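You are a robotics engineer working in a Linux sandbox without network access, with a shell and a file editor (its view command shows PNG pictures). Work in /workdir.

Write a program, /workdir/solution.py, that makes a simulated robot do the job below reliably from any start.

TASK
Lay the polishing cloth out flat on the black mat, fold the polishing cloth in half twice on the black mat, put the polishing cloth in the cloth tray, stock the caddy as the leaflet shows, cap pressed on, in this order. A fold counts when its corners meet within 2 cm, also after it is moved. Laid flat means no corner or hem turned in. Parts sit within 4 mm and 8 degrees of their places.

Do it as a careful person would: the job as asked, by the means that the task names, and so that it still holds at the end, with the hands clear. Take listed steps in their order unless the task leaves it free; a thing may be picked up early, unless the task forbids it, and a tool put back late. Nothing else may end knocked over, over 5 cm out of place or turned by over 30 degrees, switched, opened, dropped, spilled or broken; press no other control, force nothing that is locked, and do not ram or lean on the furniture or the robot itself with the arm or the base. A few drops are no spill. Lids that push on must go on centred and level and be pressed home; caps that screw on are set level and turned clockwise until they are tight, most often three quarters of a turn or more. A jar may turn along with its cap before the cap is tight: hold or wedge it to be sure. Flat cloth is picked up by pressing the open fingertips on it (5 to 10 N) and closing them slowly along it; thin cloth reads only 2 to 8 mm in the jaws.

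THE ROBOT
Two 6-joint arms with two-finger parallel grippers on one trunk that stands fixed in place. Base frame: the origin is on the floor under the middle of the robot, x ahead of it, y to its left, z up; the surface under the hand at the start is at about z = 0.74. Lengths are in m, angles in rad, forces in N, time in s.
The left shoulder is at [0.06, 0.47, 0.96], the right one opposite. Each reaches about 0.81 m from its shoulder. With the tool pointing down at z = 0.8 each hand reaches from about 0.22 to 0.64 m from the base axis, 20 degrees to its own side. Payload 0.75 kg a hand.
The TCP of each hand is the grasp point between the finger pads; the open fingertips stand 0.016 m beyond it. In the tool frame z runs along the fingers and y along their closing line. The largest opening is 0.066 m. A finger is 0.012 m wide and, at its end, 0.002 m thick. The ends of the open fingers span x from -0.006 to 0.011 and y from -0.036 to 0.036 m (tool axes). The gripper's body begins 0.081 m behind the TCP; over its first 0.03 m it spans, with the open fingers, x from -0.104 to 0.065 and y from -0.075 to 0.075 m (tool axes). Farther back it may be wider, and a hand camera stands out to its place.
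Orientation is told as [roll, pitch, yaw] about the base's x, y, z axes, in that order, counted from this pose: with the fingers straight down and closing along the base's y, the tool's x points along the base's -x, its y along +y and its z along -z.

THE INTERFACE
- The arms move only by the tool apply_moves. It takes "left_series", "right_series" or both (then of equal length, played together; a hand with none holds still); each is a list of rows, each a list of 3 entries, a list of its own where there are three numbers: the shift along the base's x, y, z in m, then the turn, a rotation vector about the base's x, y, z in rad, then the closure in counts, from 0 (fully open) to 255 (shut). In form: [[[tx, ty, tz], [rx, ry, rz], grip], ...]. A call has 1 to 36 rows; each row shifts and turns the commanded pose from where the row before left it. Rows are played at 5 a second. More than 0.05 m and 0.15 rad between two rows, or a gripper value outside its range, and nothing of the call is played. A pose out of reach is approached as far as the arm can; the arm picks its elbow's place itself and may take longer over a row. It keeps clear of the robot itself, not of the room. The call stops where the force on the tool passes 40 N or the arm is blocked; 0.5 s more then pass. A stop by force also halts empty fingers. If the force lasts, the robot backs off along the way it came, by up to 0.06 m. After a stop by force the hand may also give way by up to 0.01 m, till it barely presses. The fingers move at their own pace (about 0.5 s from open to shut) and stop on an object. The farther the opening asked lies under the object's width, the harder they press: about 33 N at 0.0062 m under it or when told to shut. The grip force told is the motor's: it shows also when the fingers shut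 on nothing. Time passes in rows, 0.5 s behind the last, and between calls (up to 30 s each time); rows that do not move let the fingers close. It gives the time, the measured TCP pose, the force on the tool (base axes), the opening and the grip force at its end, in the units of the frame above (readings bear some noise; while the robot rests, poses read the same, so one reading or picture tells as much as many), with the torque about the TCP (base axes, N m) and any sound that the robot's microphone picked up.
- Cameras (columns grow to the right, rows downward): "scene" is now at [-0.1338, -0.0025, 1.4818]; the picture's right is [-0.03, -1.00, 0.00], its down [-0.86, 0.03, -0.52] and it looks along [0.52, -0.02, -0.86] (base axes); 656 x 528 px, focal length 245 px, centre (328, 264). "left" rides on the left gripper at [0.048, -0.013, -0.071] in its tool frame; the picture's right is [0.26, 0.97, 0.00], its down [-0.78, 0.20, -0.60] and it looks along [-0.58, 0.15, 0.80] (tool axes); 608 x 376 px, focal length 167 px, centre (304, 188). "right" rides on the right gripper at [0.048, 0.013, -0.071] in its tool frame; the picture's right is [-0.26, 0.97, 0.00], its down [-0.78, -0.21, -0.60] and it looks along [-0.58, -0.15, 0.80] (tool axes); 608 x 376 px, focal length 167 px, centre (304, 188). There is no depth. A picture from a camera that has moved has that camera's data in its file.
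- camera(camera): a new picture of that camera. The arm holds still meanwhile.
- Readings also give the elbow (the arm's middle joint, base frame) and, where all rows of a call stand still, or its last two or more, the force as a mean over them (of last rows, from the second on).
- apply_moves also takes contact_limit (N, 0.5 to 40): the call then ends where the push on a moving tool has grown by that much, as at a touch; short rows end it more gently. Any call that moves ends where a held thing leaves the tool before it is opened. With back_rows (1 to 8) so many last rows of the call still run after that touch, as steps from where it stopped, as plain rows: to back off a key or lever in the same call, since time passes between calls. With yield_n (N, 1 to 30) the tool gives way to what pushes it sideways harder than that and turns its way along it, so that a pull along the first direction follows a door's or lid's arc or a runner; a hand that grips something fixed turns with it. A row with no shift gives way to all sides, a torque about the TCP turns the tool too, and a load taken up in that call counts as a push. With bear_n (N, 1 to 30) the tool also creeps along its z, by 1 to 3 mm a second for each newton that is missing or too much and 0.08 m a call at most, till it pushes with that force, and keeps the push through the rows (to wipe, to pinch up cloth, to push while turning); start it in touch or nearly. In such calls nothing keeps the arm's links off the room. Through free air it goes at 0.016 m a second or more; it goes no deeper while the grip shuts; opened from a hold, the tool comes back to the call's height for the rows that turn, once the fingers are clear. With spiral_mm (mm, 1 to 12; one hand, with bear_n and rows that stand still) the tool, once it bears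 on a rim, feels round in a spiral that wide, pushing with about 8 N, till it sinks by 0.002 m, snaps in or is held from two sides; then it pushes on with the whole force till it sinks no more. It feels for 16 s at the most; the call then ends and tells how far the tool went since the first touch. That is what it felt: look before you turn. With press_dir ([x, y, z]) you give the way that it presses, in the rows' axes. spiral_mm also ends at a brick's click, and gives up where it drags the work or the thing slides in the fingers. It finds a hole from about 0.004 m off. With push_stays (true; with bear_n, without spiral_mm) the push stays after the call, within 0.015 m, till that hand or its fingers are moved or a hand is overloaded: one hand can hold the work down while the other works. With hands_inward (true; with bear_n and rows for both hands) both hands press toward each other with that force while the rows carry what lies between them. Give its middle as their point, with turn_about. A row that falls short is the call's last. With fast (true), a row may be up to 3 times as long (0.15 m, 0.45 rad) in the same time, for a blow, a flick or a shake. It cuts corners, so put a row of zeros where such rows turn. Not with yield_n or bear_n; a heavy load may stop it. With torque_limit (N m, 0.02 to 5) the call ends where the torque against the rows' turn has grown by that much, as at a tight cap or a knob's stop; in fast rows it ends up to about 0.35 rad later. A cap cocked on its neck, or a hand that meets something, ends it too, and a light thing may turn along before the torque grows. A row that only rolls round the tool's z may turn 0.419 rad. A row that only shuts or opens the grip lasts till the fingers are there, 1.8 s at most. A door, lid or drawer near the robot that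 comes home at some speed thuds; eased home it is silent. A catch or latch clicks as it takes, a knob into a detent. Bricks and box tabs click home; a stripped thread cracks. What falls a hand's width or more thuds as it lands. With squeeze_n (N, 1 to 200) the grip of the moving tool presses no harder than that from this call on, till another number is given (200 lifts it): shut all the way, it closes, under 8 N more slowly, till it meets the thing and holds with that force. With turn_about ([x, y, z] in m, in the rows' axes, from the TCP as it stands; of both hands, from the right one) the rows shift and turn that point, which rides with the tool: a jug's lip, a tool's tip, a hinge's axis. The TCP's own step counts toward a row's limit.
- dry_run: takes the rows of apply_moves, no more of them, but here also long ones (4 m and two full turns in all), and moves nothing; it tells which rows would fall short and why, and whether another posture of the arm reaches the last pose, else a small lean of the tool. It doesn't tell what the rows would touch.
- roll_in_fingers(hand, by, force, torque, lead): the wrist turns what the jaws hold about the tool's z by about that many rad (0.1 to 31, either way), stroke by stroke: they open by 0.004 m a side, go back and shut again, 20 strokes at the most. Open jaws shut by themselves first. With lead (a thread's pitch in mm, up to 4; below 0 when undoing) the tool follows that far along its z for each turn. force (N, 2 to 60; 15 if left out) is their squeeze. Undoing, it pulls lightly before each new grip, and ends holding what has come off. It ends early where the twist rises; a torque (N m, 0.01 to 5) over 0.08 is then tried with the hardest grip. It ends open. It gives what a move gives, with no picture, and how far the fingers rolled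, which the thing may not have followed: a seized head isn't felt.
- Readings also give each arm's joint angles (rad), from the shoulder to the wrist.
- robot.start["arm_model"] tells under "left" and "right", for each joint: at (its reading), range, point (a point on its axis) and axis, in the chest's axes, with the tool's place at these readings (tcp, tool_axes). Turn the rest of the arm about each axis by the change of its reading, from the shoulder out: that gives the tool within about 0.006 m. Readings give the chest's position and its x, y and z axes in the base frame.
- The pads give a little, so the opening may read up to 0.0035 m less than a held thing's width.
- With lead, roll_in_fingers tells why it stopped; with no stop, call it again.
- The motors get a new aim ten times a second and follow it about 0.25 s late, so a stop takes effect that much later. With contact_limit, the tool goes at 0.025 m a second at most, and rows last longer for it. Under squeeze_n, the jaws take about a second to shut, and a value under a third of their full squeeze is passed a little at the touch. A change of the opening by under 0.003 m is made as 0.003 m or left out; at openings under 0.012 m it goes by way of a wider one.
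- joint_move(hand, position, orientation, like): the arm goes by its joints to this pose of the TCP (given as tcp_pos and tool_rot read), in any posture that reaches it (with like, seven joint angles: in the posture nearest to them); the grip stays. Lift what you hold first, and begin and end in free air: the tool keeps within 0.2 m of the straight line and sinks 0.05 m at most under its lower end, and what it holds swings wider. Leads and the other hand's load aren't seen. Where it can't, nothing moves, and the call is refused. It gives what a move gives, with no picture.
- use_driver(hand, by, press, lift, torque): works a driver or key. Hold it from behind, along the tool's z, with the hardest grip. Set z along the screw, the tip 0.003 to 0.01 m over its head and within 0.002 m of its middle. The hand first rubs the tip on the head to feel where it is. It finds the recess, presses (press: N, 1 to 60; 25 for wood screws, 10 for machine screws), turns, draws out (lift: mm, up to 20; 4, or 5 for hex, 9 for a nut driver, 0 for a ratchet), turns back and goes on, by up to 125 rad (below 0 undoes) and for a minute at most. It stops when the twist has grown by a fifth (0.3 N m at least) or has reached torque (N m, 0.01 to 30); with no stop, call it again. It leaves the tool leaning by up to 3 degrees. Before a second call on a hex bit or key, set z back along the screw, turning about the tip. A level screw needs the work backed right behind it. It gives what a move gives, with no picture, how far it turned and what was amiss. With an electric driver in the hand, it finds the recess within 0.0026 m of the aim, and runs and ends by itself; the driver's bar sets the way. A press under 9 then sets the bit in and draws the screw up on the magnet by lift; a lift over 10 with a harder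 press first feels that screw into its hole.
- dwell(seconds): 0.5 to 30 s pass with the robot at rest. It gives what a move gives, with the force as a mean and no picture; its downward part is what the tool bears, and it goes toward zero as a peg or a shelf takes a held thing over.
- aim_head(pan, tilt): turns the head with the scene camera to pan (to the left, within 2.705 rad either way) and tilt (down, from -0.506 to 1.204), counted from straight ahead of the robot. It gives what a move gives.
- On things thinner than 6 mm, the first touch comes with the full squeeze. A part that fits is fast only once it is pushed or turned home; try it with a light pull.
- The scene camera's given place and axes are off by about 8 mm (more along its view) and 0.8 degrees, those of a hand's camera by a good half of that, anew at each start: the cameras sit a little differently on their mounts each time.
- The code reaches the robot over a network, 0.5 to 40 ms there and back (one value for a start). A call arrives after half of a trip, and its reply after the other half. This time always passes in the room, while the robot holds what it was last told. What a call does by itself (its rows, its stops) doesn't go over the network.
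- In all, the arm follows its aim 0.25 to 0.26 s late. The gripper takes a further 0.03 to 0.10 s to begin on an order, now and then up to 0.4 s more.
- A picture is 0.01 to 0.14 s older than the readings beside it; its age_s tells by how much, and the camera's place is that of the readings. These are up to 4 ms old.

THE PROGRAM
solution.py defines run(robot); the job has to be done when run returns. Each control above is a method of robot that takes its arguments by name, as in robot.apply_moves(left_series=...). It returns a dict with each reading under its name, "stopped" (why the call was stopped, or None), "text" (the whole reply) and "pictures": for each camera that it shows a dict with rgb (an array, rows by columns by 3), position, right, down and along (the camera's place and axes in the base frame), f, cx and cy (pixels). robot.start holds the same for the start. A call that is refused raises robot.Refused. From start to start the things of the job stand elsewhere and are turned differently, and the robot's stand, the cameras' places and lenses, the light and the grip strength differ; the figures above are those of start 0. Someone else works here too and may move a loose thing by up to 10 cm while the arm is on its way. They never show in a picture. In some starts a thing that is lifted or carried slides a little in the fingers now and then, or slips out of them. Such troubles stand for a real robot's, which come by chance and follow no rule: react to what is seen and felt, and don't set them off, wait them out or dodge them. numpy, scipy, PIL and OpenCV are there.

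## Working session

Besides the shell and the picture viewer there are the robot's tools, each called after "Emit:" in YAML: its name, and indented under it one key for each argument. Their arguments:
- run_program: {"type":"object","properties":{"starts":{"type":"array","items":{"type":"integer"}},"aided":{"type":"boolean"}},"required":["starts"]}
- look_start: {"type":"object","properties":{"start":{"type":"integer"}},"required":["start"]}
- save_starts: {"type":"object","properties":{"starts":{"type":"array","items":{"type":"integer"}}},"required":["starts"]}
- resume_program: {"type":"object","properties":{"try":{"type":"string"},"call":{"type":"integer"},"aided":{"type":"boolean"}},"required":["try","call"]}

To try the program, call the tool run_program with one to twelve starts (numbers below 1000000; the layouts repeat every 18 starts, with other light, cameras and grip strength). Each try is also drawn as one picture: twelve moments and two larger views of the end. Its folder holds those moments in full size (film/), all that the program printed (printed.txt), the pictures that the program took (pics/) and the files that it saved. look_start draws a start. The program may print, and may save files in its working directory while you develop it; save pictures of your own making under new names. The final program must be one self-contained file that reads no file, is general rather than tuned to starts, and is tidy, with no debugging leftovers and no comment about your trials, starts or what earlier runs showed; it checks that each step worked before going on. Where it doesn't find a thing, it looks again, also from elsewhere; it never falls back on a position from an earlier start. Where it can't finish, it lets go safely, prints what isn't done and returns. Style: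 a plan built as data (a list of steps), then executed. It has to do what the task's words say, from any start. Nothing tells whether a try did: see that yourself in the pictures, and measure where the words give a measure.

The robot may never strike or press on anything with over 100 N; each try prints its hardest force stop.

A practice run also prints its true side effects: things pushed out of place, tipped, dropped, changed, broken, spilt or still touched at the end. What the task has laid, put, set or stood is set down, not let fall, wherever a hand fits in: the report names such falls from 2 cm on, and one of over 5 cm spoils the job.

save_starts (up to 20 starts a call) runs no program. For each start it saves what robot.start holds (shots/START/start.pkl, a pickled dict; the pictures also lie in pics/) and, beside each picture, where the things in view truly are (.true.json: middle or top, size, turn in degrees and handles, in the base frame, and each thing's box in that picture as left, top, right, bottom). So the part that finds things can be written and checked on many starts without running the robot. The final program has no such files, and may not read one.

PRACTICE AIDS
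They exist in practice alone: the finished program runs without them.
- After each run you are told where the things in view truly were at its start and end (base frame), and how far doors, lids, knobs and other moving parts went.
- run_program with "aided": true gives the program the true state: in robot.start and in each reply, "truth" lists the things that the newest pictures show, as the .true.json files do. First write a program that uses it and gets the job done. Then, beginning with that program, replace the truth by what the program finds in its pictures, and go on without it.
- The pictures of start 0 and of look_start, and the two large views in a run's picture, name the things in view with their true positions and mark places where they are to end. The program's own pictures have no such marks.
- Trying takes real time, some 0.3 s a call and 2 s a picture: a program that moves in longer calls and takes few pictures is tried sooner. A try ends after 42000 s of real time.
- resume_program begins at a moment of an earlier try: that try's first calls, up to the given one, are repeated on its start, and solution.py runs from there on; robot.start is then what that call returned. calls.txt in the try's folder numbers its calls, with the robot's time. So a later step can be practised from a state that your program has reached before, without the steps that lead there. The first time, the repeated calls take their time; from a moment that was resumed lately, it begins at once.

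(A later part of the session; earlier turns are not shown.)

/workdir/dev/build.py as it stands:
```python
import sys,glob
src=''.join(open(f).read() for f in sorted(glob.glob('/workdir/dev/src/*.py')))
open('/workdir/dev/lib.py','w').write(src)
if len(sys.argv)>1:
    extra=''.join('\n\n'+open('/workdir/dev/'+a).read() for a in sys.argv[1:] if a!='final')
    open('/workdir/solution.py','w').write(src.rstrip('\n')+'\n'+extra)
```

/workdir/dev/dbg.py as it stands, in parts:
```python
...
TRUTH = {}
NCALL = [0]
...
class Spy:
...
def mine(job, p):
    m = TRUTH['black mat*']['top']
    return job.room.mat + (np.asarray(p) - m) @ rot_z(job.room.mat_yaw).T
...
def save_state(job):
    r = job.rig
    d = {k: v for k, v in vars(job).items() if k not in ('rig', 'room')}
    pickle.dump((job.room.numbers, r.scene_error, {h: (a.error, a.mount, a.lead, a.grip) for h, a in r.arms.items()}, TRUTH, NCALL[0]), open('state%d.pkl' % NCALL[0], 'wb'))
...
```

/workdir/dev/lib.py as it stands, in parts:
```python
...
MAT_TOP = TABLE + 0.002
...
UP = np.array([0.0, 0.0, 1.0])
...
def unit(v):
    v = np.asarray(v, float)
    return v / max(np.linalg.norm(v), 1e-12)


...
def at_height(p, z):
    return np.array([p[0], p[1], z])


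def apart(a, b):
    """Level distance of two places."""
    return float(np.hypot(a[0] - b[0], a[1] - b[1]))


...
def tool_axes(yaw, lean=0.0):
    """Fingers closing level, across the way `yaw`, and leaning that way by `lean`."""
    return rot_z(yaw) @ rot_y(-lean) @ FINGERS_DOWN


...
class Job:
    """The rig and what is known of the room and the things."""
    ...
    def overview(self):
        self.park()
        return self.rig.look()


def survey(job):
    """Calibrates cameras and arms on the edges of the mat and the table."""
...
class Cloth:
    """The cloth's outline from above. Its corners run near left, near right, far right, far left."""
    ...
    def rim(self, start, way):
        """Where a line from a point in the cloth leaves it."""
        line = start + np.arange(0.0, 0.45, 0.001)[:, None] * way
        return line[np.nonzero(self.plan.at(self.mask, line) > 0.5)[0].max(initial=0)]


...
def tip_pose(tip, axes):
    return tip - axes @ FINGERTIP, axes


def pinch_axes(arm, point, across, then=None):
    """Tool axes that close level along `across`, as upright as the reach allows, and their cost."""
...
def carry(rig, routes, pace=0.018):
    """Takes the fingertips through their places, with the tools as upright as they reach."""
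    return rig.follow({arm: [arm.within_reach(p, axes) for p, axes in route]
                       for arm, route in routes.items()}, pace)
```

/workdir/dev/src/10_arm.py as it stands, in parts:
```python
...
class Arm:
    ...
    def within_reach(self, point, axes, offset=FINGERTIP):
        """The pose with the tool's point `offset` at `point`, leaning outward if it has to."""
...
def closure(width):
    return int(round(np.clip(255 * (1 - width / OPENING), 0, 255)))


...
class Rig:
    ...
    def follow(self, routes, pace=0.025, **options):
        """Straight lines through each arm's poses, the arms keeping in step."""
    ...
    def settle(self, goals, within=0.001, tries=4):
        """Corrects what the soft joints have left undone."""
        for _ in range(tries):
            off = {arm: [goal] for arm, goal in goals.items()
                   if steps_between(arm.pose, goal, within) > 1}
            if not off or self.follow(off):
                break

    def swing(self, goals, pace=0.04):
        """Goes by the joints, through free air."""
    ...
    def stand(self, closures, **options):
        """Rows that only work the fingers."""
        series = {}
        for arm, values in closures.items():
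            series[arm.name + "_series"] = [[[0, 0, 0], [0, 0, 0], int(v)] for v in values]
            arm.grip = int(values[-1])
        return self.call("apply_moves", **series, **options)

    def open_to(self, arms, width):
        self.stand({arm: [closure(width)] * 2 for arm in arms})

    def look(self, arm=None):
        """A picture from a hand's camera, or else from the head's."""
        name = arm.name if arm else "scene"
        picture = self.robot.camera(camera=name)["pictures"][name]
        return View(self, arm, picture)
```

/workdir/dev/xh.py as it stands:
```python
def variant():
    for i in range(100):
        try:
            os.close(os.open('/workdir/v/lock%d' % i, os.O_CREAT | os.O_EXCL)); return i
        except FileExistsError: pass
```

View /workdir/v/a.png

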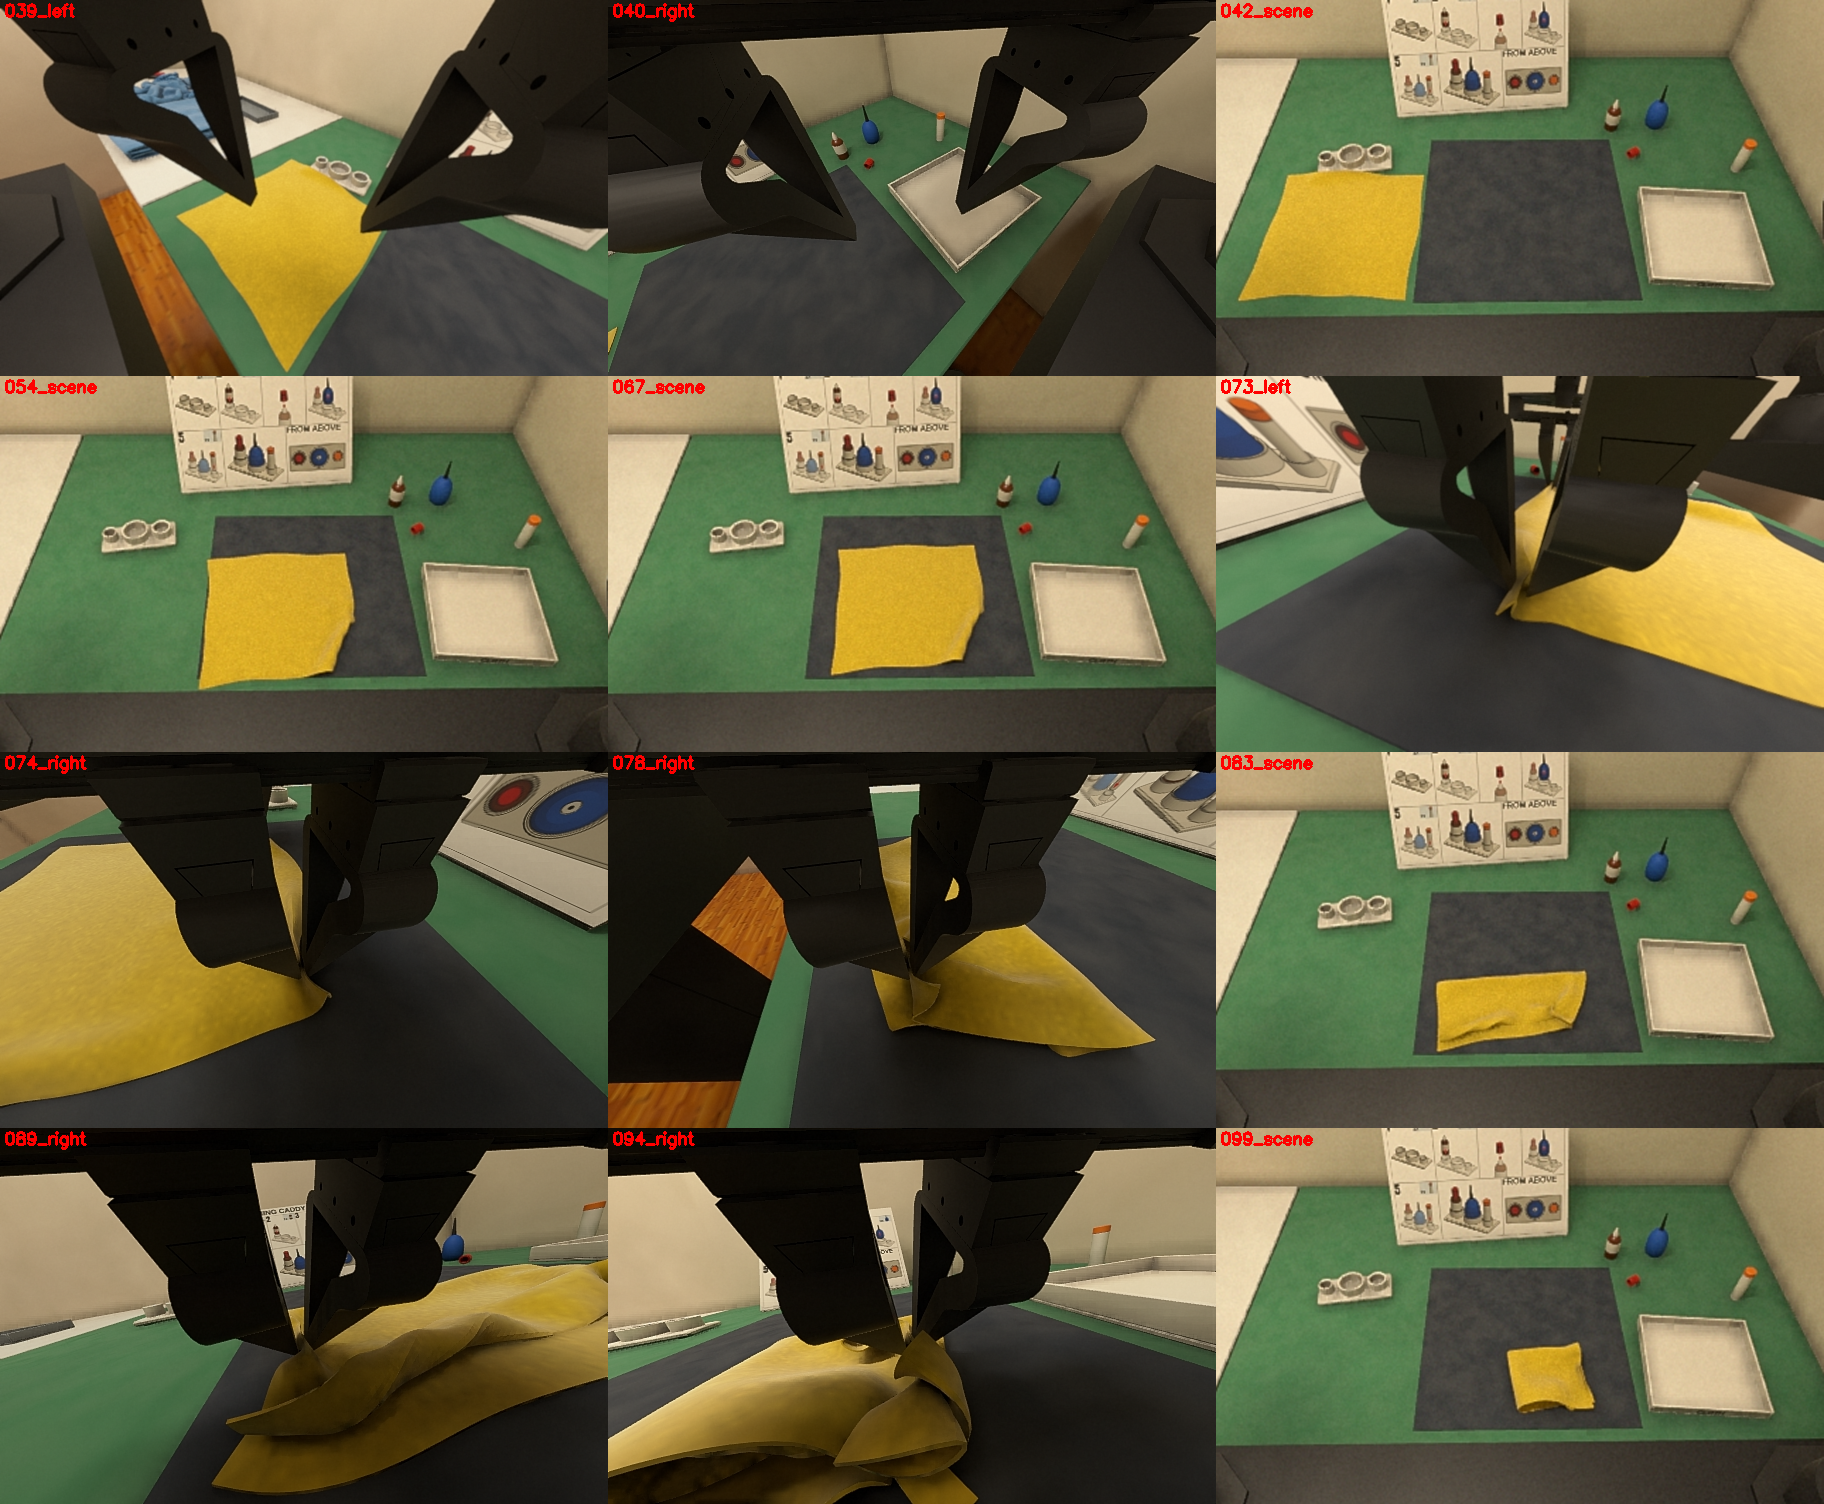

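View /workdir/runs/008_start77/film.png

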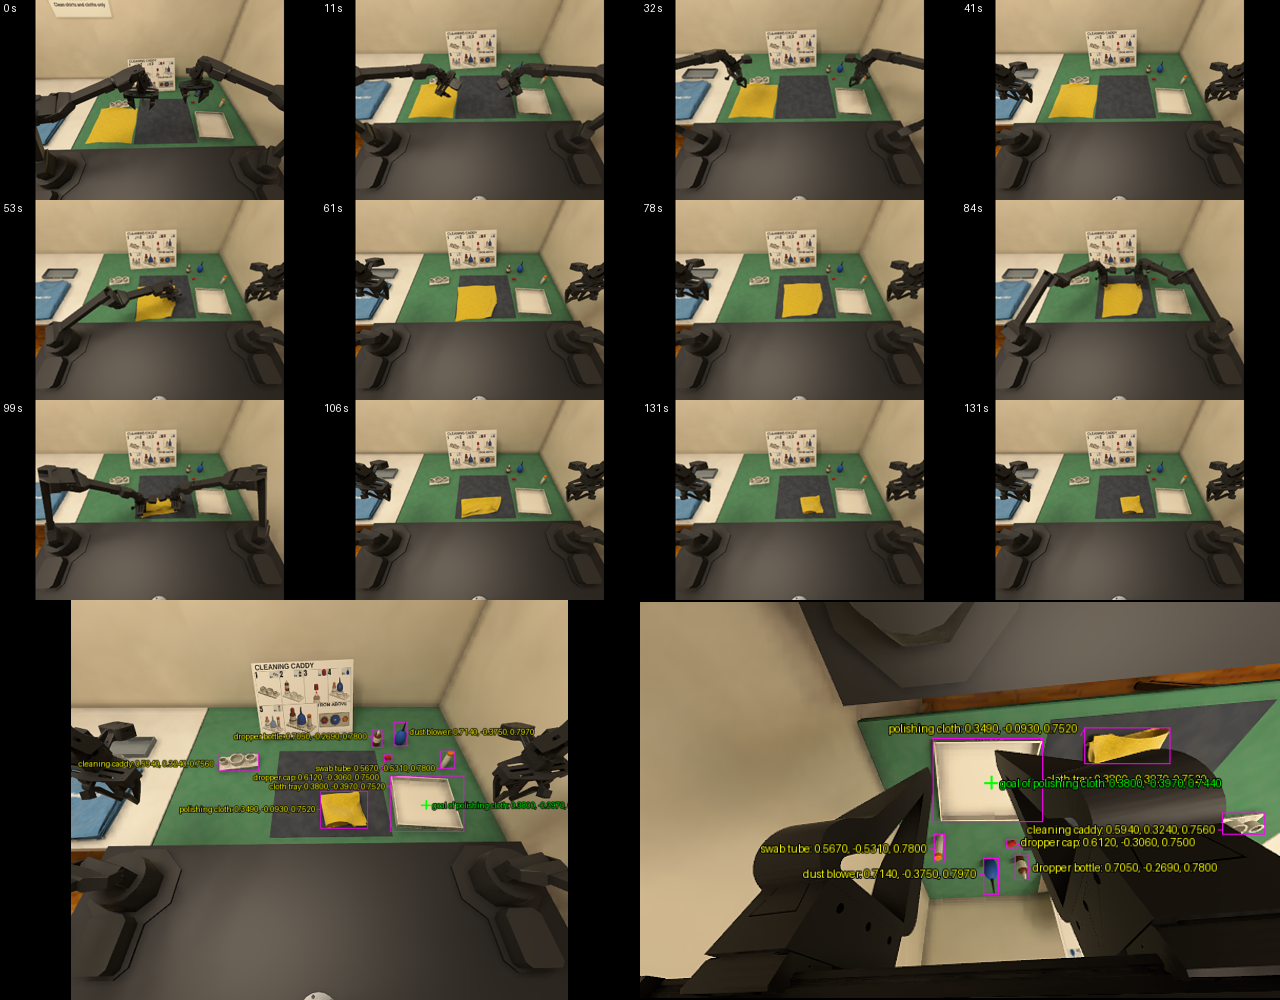

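```bash
cd /workdir; cat dev/x4.py | head -40; ls runs/008_start77/film runs/004_start0/pics | head -60 | tr '\n' ' '; python3 - <<'E'
import cv2,numpy as np,glob
fs=sorted(glob.glob('/workdir/runs/008_start77/film/*'))
a=cv2.imread(fs[4]);print(a.shape)
h,w=a.shape[:2]
c=cv2.resize(a[int(h*.35):int(h*.65),int(w*.25):int(w*.65)],(900,545),interpolation=cv2.INTER_CUBIC)
b=cv2.imread('/workdir/start0/pics/000_scene.png');print(b.shape)
b=cv2.imread('/workdir/shots/2/pics/000_scene.png')
d=cv2.resize(b[200:330,170:385],(900,545),interpolation=cv2.INTER_CUBIC)
cv2.imwrite('/workdir/v/b.png',np.hstack([c,d]))
E
```

```text
def variant():
    for i in range(100):
        try:
            os.close(os.open('/workdir/v/lock%d' % i, os.O_CREAT | os.O_EXCL)); return i
        except FileExistsError: pass
def tip_pose(tip, axes):
    return tip - axes @ FINGERTIP, axes
def tip(a): return a.place + a.pose[1] @ FINGERTIP
def reach(arm, p, axes):
    side = np.cross(heading(arm.outward(p)), UP)
    for lean in np.arange(0, 1.0, 0.04):
        g = tip_pose(p, turn(lean * side) @ axes)
        q = arm.inverse(*g)
        if q is not None and q[2] > 0.55: return g
    raise Failed('reach')
def level(arm, p, yaw, lean0=0.0):
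    for lean in lean0 + np.array(sorted(np.arange(-.9, .91, 0.04), key=abs)):
        g = tip_pose(p, tool_axes(yaw, lean))
        q = arm.inverse(*g)
        if q is not None and q[2] > 0.55: return g[1]
    raise Failed('level')
def pinch(rig, grasps, opening=0.04, force=6):
    for arm in grasps: arm.grip = closure(opening)
    rig.swing({a: reach(a, p + 0.07 * UP, r) for a, (p, r) in grasps.items()})
    g = {a: tip_pose(p + 0.006 * UP, r) for a, (p, r) in grasps.items()}
    rig.follow({a: [x] for a, x in g.items()}, 0.015)
    rig.settle(g, 0.0015, 2)
    c = closure(opening)
    r = rig.stand({a: [c] * 4 + list(np.linspace(c, 255, 7)[1:]) + [255] * 2 for a in grasps}, bear_n=force, press_dir=[0, 0, -1])
    print(' pinched', r['stopped'], [(a.width, a.force, ((tip(a) - grasps[a][0]) * 1e3).round(1)) for a in grasps], r['t'])
def drag(job, goal):
    rig = job.rig
    c = cloth_truth(job); mid = at_height(c.mean(0), MAT_TOP); d = goal - mid
    if np.linalg.norm(d) < 0.02: return
    u = unit(d); e1 = unit(at_height(c[2] - c[1], 0)); e2 = np.cross(UP, e1)
    p = mid + u * 0.125 / max(abs(u @ e1), abs(u @ e2))
    arm = min(rig.arms.values(), key=lambda a: max(apart(p, a.shoulder), apart(p + d, a.shoulder)))
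    axes = level(arm, p, arm.outward(p + d / 2))
    pinch(rig, {arm: (p, axes)}, 0.03)
    p = at_height(tip(arm), MAT_TOP)
runs/004_start0/pics: 000_left.json 000_left.png 000_right.json 000_right.png 000_scene.json 000_scene.png 005_scene.json 005_scene.png 007_scene.json 007_scene.png 010_left.json 010_left.png 014_left.json 014_left.png 017_left.json 017_left.png 021_left.json 021_left.png 024_left.json 024_left.png 028_left.json 028_left.png 031_left.json 031_left.png 035_left.json 035_left.png 038_left.json 038_left.png 042_left.json 042_left.png 045_left.json 045_left.png 049_left.json 049_left.png 052_left.json 052_left.png 056_left.json 056_left.png 059_left.json 059_left.png 063_left.json 063_left.png 066_left.json 066_left.png 070_left.json 070_left.png 073_left.json 073_left.png 077_left.json 077_left.png 080_left.json 080_left.png 084_left.json 084_left.png 087_left.json 087_left.png 091_left.json 091_left.png 094_left.json (400, 640, 3)
(528, 656, 3)
```

View /workdir/v/b.png

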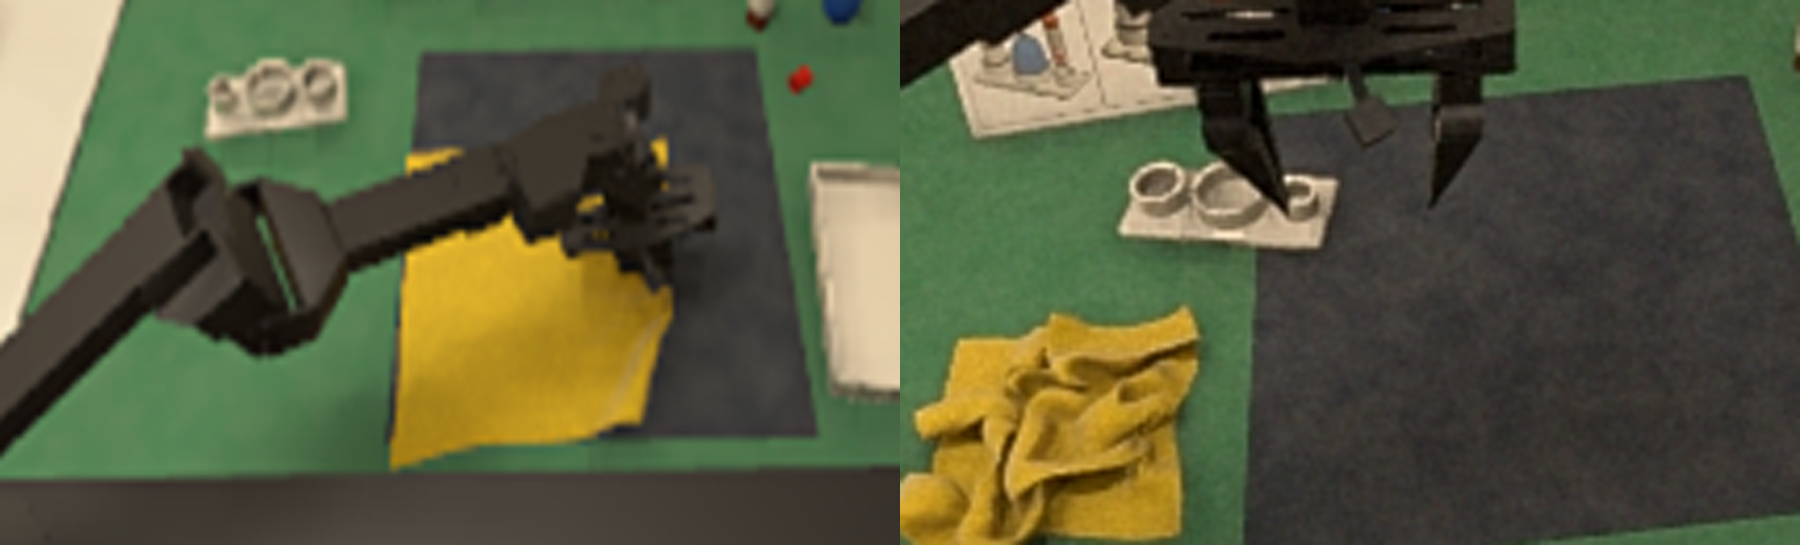

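```bash
cd /workdir; python3 - <<'E'
import json,glob,numpy as np
np.set_printoptions(precision=3,suppress=True,linewidth=200)
for s in range(18):
    T={}
    for f in glob.glob(f'shots/{s}/pics/*.true.json'):
        j=json.load(open(f))
        for t in (j if isinstance(j,list) else j.get('things',j)):
            T[t['name']+('*' if 'top' in t else '')]=t
    c=np.array(T['polishing cloth']['own_corners'])
    cad=T['cleaning caddy']
    print(s,c[:,:2].ravel(),'z',c[:,2],'dR %.2f'%np.hypot(c[1,0]-.06,c[1,1]+.47),'cad',np.array(cad['middle'])[:2],cad.get('turn'),'mat',T['black mat*']['top'][:2])
print(T['polishing cloth']);print(cad)
E
```

```text
Traceback (most recent call last):
  File "<stdin>", line 11, in <module>
KeyError: 'middle'
```

```bash
cd /workdir; python3 - <<'E'
import json,glob,numpy as np
np.set_printoptions(precision=3,suppress=True,linewidth=200)
for s in range(18):
    T={}
    for f in glob.glob(f'shots/{s}/pics/*.true.json'):
        j=json.load(open(f))
        for t in (j if isinstance(j,list) else j.get('things',j)):
            T[t['name']+('*' if 'top' in t else '')]=t
    c=np.array(T['polishing cloth']['own_corners'])
    cad=T['cleaning caddy']
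    if s==0: 
        for k,v in T.items(): print(k,str(v)[:330])
    print(s,c[:,:2].ravel(),'z',c[:,2],'dR %.2f'%np.hypot(c[1,0]-.06,c[1,1]+.47),'cad',[v for k,v in cad.items() if k in('centre','center','middle','turn','turn_deg')])
E
```

```text
polishing cloth {'name': 'polishing cloth', 'centre': [0.363, 0.294, 0.754], 'corners': [[0.294, 0.379, 0.768], [0.277, 0.201, 0.745], [0.458, 0.208, 0.755], [0.456, 0.375, 0.741]], 'top_z': 0.78, 'own_corners': [[0.311, 0.366, 0.741], [0.277, 0.201, 0.745], [0.458, 0.208, 0.755], [0.456, 0.375, 0.741]], 'lies_open': 0.37, 'box': [326, 66, 439,
black mat* {'name': 'black mat', 'top': [0.455, -0.05, 0.742], 'size': [0.42, 0.42], 'yaw': -90.0}
cloth tray* {'name': 'cloth tray', 'top': [0.365, -0.395, 0.744], 'size': [0.21, 0.21], 'yaw': -90.0}
cleaning caddy {'name': 'cleaning caddy', 'centre': [0.516, 0.227, 0.757], 'size': [0.16, 0.07, 0.032], 'yaw': -81.0, 'tilt': 1, 'foot_top_z': [0.74, 0.774], 'box': [296, 163, 359, 190]}
dropper bottle {'name': 'dropper bottle', 'centre': [0.533, -0.288, 0.78], 'size': [0.031, 0.031, 0.08], 'yaw': 96.0, 'tilt': 0, 'foot_top_z': [0.74, 0.82], 'box': [61, 135, 110, 161]}
dust blower {'name': 'dust blower', 'centre': [0.644, -0.338, 0.797], 'size': [0.046, 0.046, 0.115], 'yaw': 45.0, 'tilt': 0, 'foot_top_z': [0.74, 0.855], 'box': [76, 172, 109, 183]}
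swab tube {'name': 'swab tube', 'centre': [0.545, -0.378, 0.78], 'size': [0.023, 0.023, 0.081], 'yaw': -37.0, 'tilt': 0, 'foot_top_z': [0.74, 0.821], 'box': [0, 133, 60, 162]}
dropper cap {'name': 'dropper cap', 'centre': [0.367, -0.574, 0.75], 'size': [0.02, 0.02, 0.024], 'yaw': 5.0, 'tilt': 90, 'foot_top_z': [0.74, 0.76]}
cloth tray {'name': 'cloth tray', 'centre': [0.365, -0.395, 0.752], 'size': [0.22, 0.22, 0.024], 'yaw': -90.0, 'tilt': 0, 'foot_top_z': [0.74, 0.764], 'box': [0, 0, 87, 118]}
0 [0.311 0.366 0.277 0.201 0.458 0.208 0.456 0.375] z [0.741 0.745 0.755 0.741] dR 0.71 cad [[0.516, 0.227, 0.757]]
1 [0.219 0.43  0.197 0.129 0.5   0.102 0.522 0.401] z [0.741 0.738 0.744 0.741] dR 0.61 cad [[0.551, 0.267, 0.756]]
2 [0.311 0.366 0.277 0.201 0.458 0.208 0.456 0.375] z [0.741 0.745 0.755 0.741] dR 0.71 cad [[0.557, 0.181, 0.757]]
3 [0.224 0.409 0.261 0.109 0.56  0.15  0.527 0.436] z [0.741 0.743 0.751 0.741] dR 0.61 cad [[0.555, 0.283, 0.756]]
4 [0.184 0.476 0.245 0.184 0.538 0.256 0.463 0.548] z [0.708 0.741 0.742 0.741] dR 0.68 cad [[0.551, 0.295, 0.756]]
5 [0.254 0.477 0.251 0.175 0.555 0.167 0.558 0.467] z [0.741 0.741 0.742 0.741] dR 0.67 cad [[0.594, 0.324, 0.756]]
6 [0.195 0.444 0.194 0.141 0.476 0.131 0.481 0.433] z [0.712 0.707 0.744 0.741] dR 0.63 cad [[0.591, 0.314, 0.756]]
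7 [0.263 0.46  0.201 0.164 0.495 0.096 0.547 0.388] z [0.741 0.74  0.744 0.775] dR 0.65 cad [[0.571, 0.316, 0.756]]
8 [0.224 0.52  0.193 0.219 0.493 0.181 0.525 0.482] z [0.741 0.736 0.742 0.741] dR 0.70 cad [[0.609, 0.339, 0.756]]
9 [0.223 0.517 0.19  0.22  0.468 0.161 0.521 0.458] z [0.741 0.706 0.743 0.741] dR 0.70 cad [[0.578, 0.24, 0.756]]
10 [0.298 0.476 0.238 0.181 0.534 0.117 0.588 0.389] z [0.741 0.741 0.744 0.744] dR 0.67 cad [[0.598, 0.298, 0.756]]
11 [0.216 0.469 0.188 0.169 0.475 0.123 0.516 0.422] z [0.741 0.713 0.742 0.741] dR 0.65 cad [[0.615, 0.242, 0.756]]
12 [0.189 0.424 0.208 0.123 0.51  0.147 0.481 0.448] z [0.716 0.741 0.742 0.741] dR 0.61 cad [[0.593, 0.322, 0.756]]
13 [0.24  0.557 0.191 0.264 0.462 0.185 0.533 0.479] z [0.741 0.702 0.742 0.741] dR 0.75 cad [[0.537, 0.284, 0.756]]
14 [0.195 0.463 0.191 0.161 0.479 0.142 0.492 0.444] z [0.726 0.712 0.745 0.741] dR 0.64 cad [[0.558, 0.228, 0.757]]
15 [0.213 0.46  0.192 0.161 0.47  0.111 0.513 0.411] z [0.741 0.704 0.744 0.741] dR 0.64 cad [[0.597, 0.25, 0.756]]
16 [0.213 0.473 0.188 0.173 0.477 0.131 0.514 0.428] z [0.741 0.714 0.744 0.741] dR 0.66 cad [[0.566, 0.367, 0.756]]
17 [0.311 0.366 0.277 0.201 0.458 0.208 0.456 0.375] z [0.741 0.745 0.755 0.741] dR 0.71 cad [[0.559, 0.204, 0.757]]
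```

```bash
cd /workdir; cat runs/008_start41/printed.txt | cut -c1-250 | tail -14; python3 - <<'E'
import cv2,numpy as np,glob
out=[]
for d,ks in (('008_start77',(2,7,8)),('008_start41',(7,8,9))):
    fs=sorted(glob.glob(f'/workdir/runs/{d}/film/*'))
    row=[]
    for k in ks:
        a=cv2.imread(fs[k]);h,w=a.shape[:2]
        row.append(cv2.resize(a[int(h*.15):int(h*.65),int(w*.25):int(w*.75)],(640,400),interpolation=cv2.INTER_CUBIC))
    out.append(np.hstack(row))
cv2.imwrite('/workdir/v/b.png',np.clip(np.vstack(out).astype(float)**0.7*5.5,0,255).astype(np.uint8))
E
```

```text
  File "<frozen runpy>", line 203, in _run_module_as_main
  File "<frozen runpy>", line 88, in _run_code
  File "solution.py", line 813, in run
    cl = fold(job, {R: cl.rim(cl.centre, ey)}, {R: cl.rim(cl.centre, -ey)}, ey, D, stay, opening, 0.085)
  File "solution.py", line 790, in fold
    ok = pinch(rig, holds, opening, stay)
  File "solution.py", line 696, in pinch
    rig.follow({arm: [pose] for arm, pose in low.items()}, 0.018)
    ~~~~~~~~~~^^^^^^^^^^^^^^^^^^^^^^^^^^^^^^^^^^^^^^^^^^^^^^^^^^^
  File "solution.py", line 275, in follow
    raise Failed(f"a place is out of the {arm.name} arm's reach")
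<run_path>.Failed: a place is out of the right arm's reach
```

View /workdir/v/b.png

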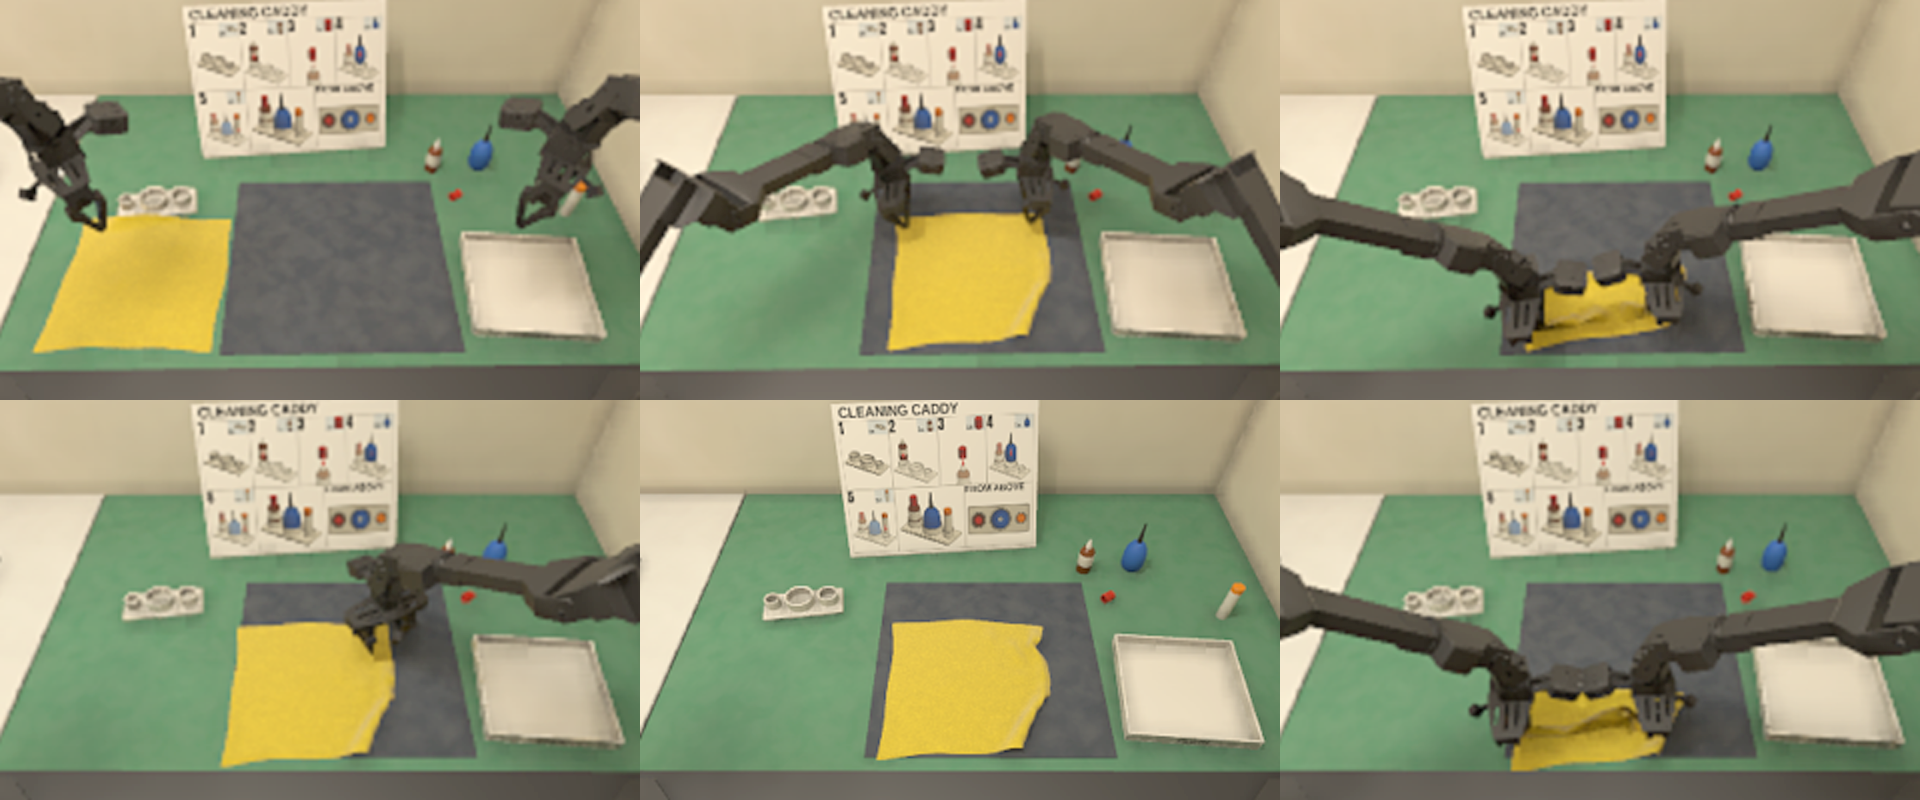

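```bash
cd /workdir
cat > dev/x7.py <<'E'
def pinch2(rig, holds, opening=0.05, force=5.5):
    for arm in holds: arm.grip = closure(opening)
    rig.swing({arm: arm.within_reach(p + 0.07 * UP, axes) for arm, (p, axes) in holds.items()})
    low = {arm: tip_pose(p + 0.012 * UP, axes) for arm, (p, axes) in holds.items()}
    rig.follow({arm: [pose] for arm, pose in low.items()}, 0.018)
    rig.settle(low, 0.001, 3)
    c = closure(opening)
    rig.stand({a: [c] * 5 + list(np.linspace(c, 255, 7)[1:]) + [255] * 2 for a in holds}, bear_n=force, press_dir=[0, 0, -1])
    print('  pinch', [(a.name[0], round(a.width, 4), ((a.tip - holds[a][0]) * 1e3).round().astype(int).tolist()) for a in holds])
def drag(job, goal, inset, h):
    rig = job.rig
    cl = Cloth(job.overview(), job.room); d = at_height(goal - cl.middle, 0)
    u = unit(d); n = -cl.leftward
    p = at_height(cl.rim(cl.middle, u) - inset * n, MAT_TOP)
    arm = min(rig.arms.values(), key=lambda a: max(apart(p, a.shoulder), apart(p + d, a.shoulder)))
    axes, cost = pinch_axes(arm, p, cl.ahead)
    pinch2(rig, {arm: (p, axes)}, 0.045)
    carry(rig, {arm: [(arm.tip + h * UP, axes), (p + d + h * UP, axes), (p + d + .006 * UP, axes)]}, 0.02)
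    rig.open_to([arm], 0.05)
def gaps(job, tag, pairs):
    t = TRUTH['polishing cloth']; c = mine(job, t['own_corners'])
    print(tag, NCALL[0], t['lies_open'], t['top_z'], [((c[i] - c[j]) * 1e3).round().astype(int).tolist() for i, j in pairs])
    return c
def hang_lay(rig, holds, ends, u, length, extra, hend=0.014):
    H = length + 0.025
    routes = {}
    for a, (p, axes) in holds.items():
        e = ends[a]; s = e - (length + extra) * u
        routes[a] = [(at_height(a.tip, MAT_TOP + H), axes), (at_height(s - 0.0 * u, MAT_TOP + H), axes), (at_height(s, MAT_TOP + length + .005), axes),
                     (at_height(e - 0.015 * u, MAT_TOP + hend + .004), axes), (at_height(e, MAT_TOP + hend), axes)]
    carry(rig, {a: r[:2] for a, r in routes.items()}, 0.02)
    rig.look(); print('  hung', [round(a.width, 4) for a in holds], end=' '); gaps(JOB[0], '', [(0, 3), (1, 2), (0, 1)])
    carry(rig, {a: r[2:] for a, r in routes.items()}, 0.015)
    rig.open_to(list(holds), 0.045)
JOB = []
def run(robot):
    V = variant(); print('variant', V)
    job = Job(Spy(robot)); rig = job.rig; L, R = rig.left, rig.right; JOB.append(job)
    survey(job)
    drag(job, job.room.mat + [-0.02, 0.03, 0], 0.02, 0.010)
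    cl = Cloth(job.overview(), job.room)
    c = gaps(job, 'flat', []); save_state(job); print('  ', ((cl.corners - c)[:, :2] * 1e3).round().astype(int).tolist(), cl.sides, cl.area, round(cl.yaw, 2), cl.centre[:2])
    nl, nr, fr, fl = cl.corners; ex, ey = cl.ahead, cl.leftward
    holds = {L: ((nl + fl) / 2 - .025 * ey, tool_axes(cl.yaw - np.pi / 2, .35)), R: ((nr + fr) / 2 + .025 * ey, tool_axes(cl.yaw + np.pi / 2, .35))}
    pinch2(rig, holds)
    half = apart(L.tip, R.tip) / 2; e = job.room.mat + [0.0, 0.02, 0]; X, Y = np.eye(3)[:2]
    holds = {L: (0, tool_axes(-np.pi / 2, .35)), R: (0, tool_axes(np.pi / 2, .35))}
    hang_lay(rig, holds, {L: e + half * Y, R: e - half * Y}, X, 0.135, 0.03)
    cl = Cloth(job.overview(), job.room); gaps(job, 'fold1', [(0, 3), (1, 2)]); print('  ', cl.sides, round(cl.yaw, 2)); save_state(job)
    p = at_height(cl.centre, MAT_TOP + .004) + [-.02, 0, -.035][V % 3] * cl.ahead
    pinch2(rig, {R: (p, tool_axes(cl.yaw))}, 0.06, [5.5, 9][V // 3 % 2])
    hang_lay(rig, {R: (0, tool_axes(0))}, {R: at_height(p, 0) * X + (job.room.mat[1] - .1) * Y}, -Y, 0.135, 0.03)
    cl = Cloth(job.overview(), job.room); gaps(job, 'fold2', [(0, 3), (1, 2), (0, 1), (3, 2)]); print('  ', cl.sides); save_state(job)
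E
python3 dev/build.py dbg.py xh.py x7.py; rm -f v/lock*
```

```text
(no output)
```

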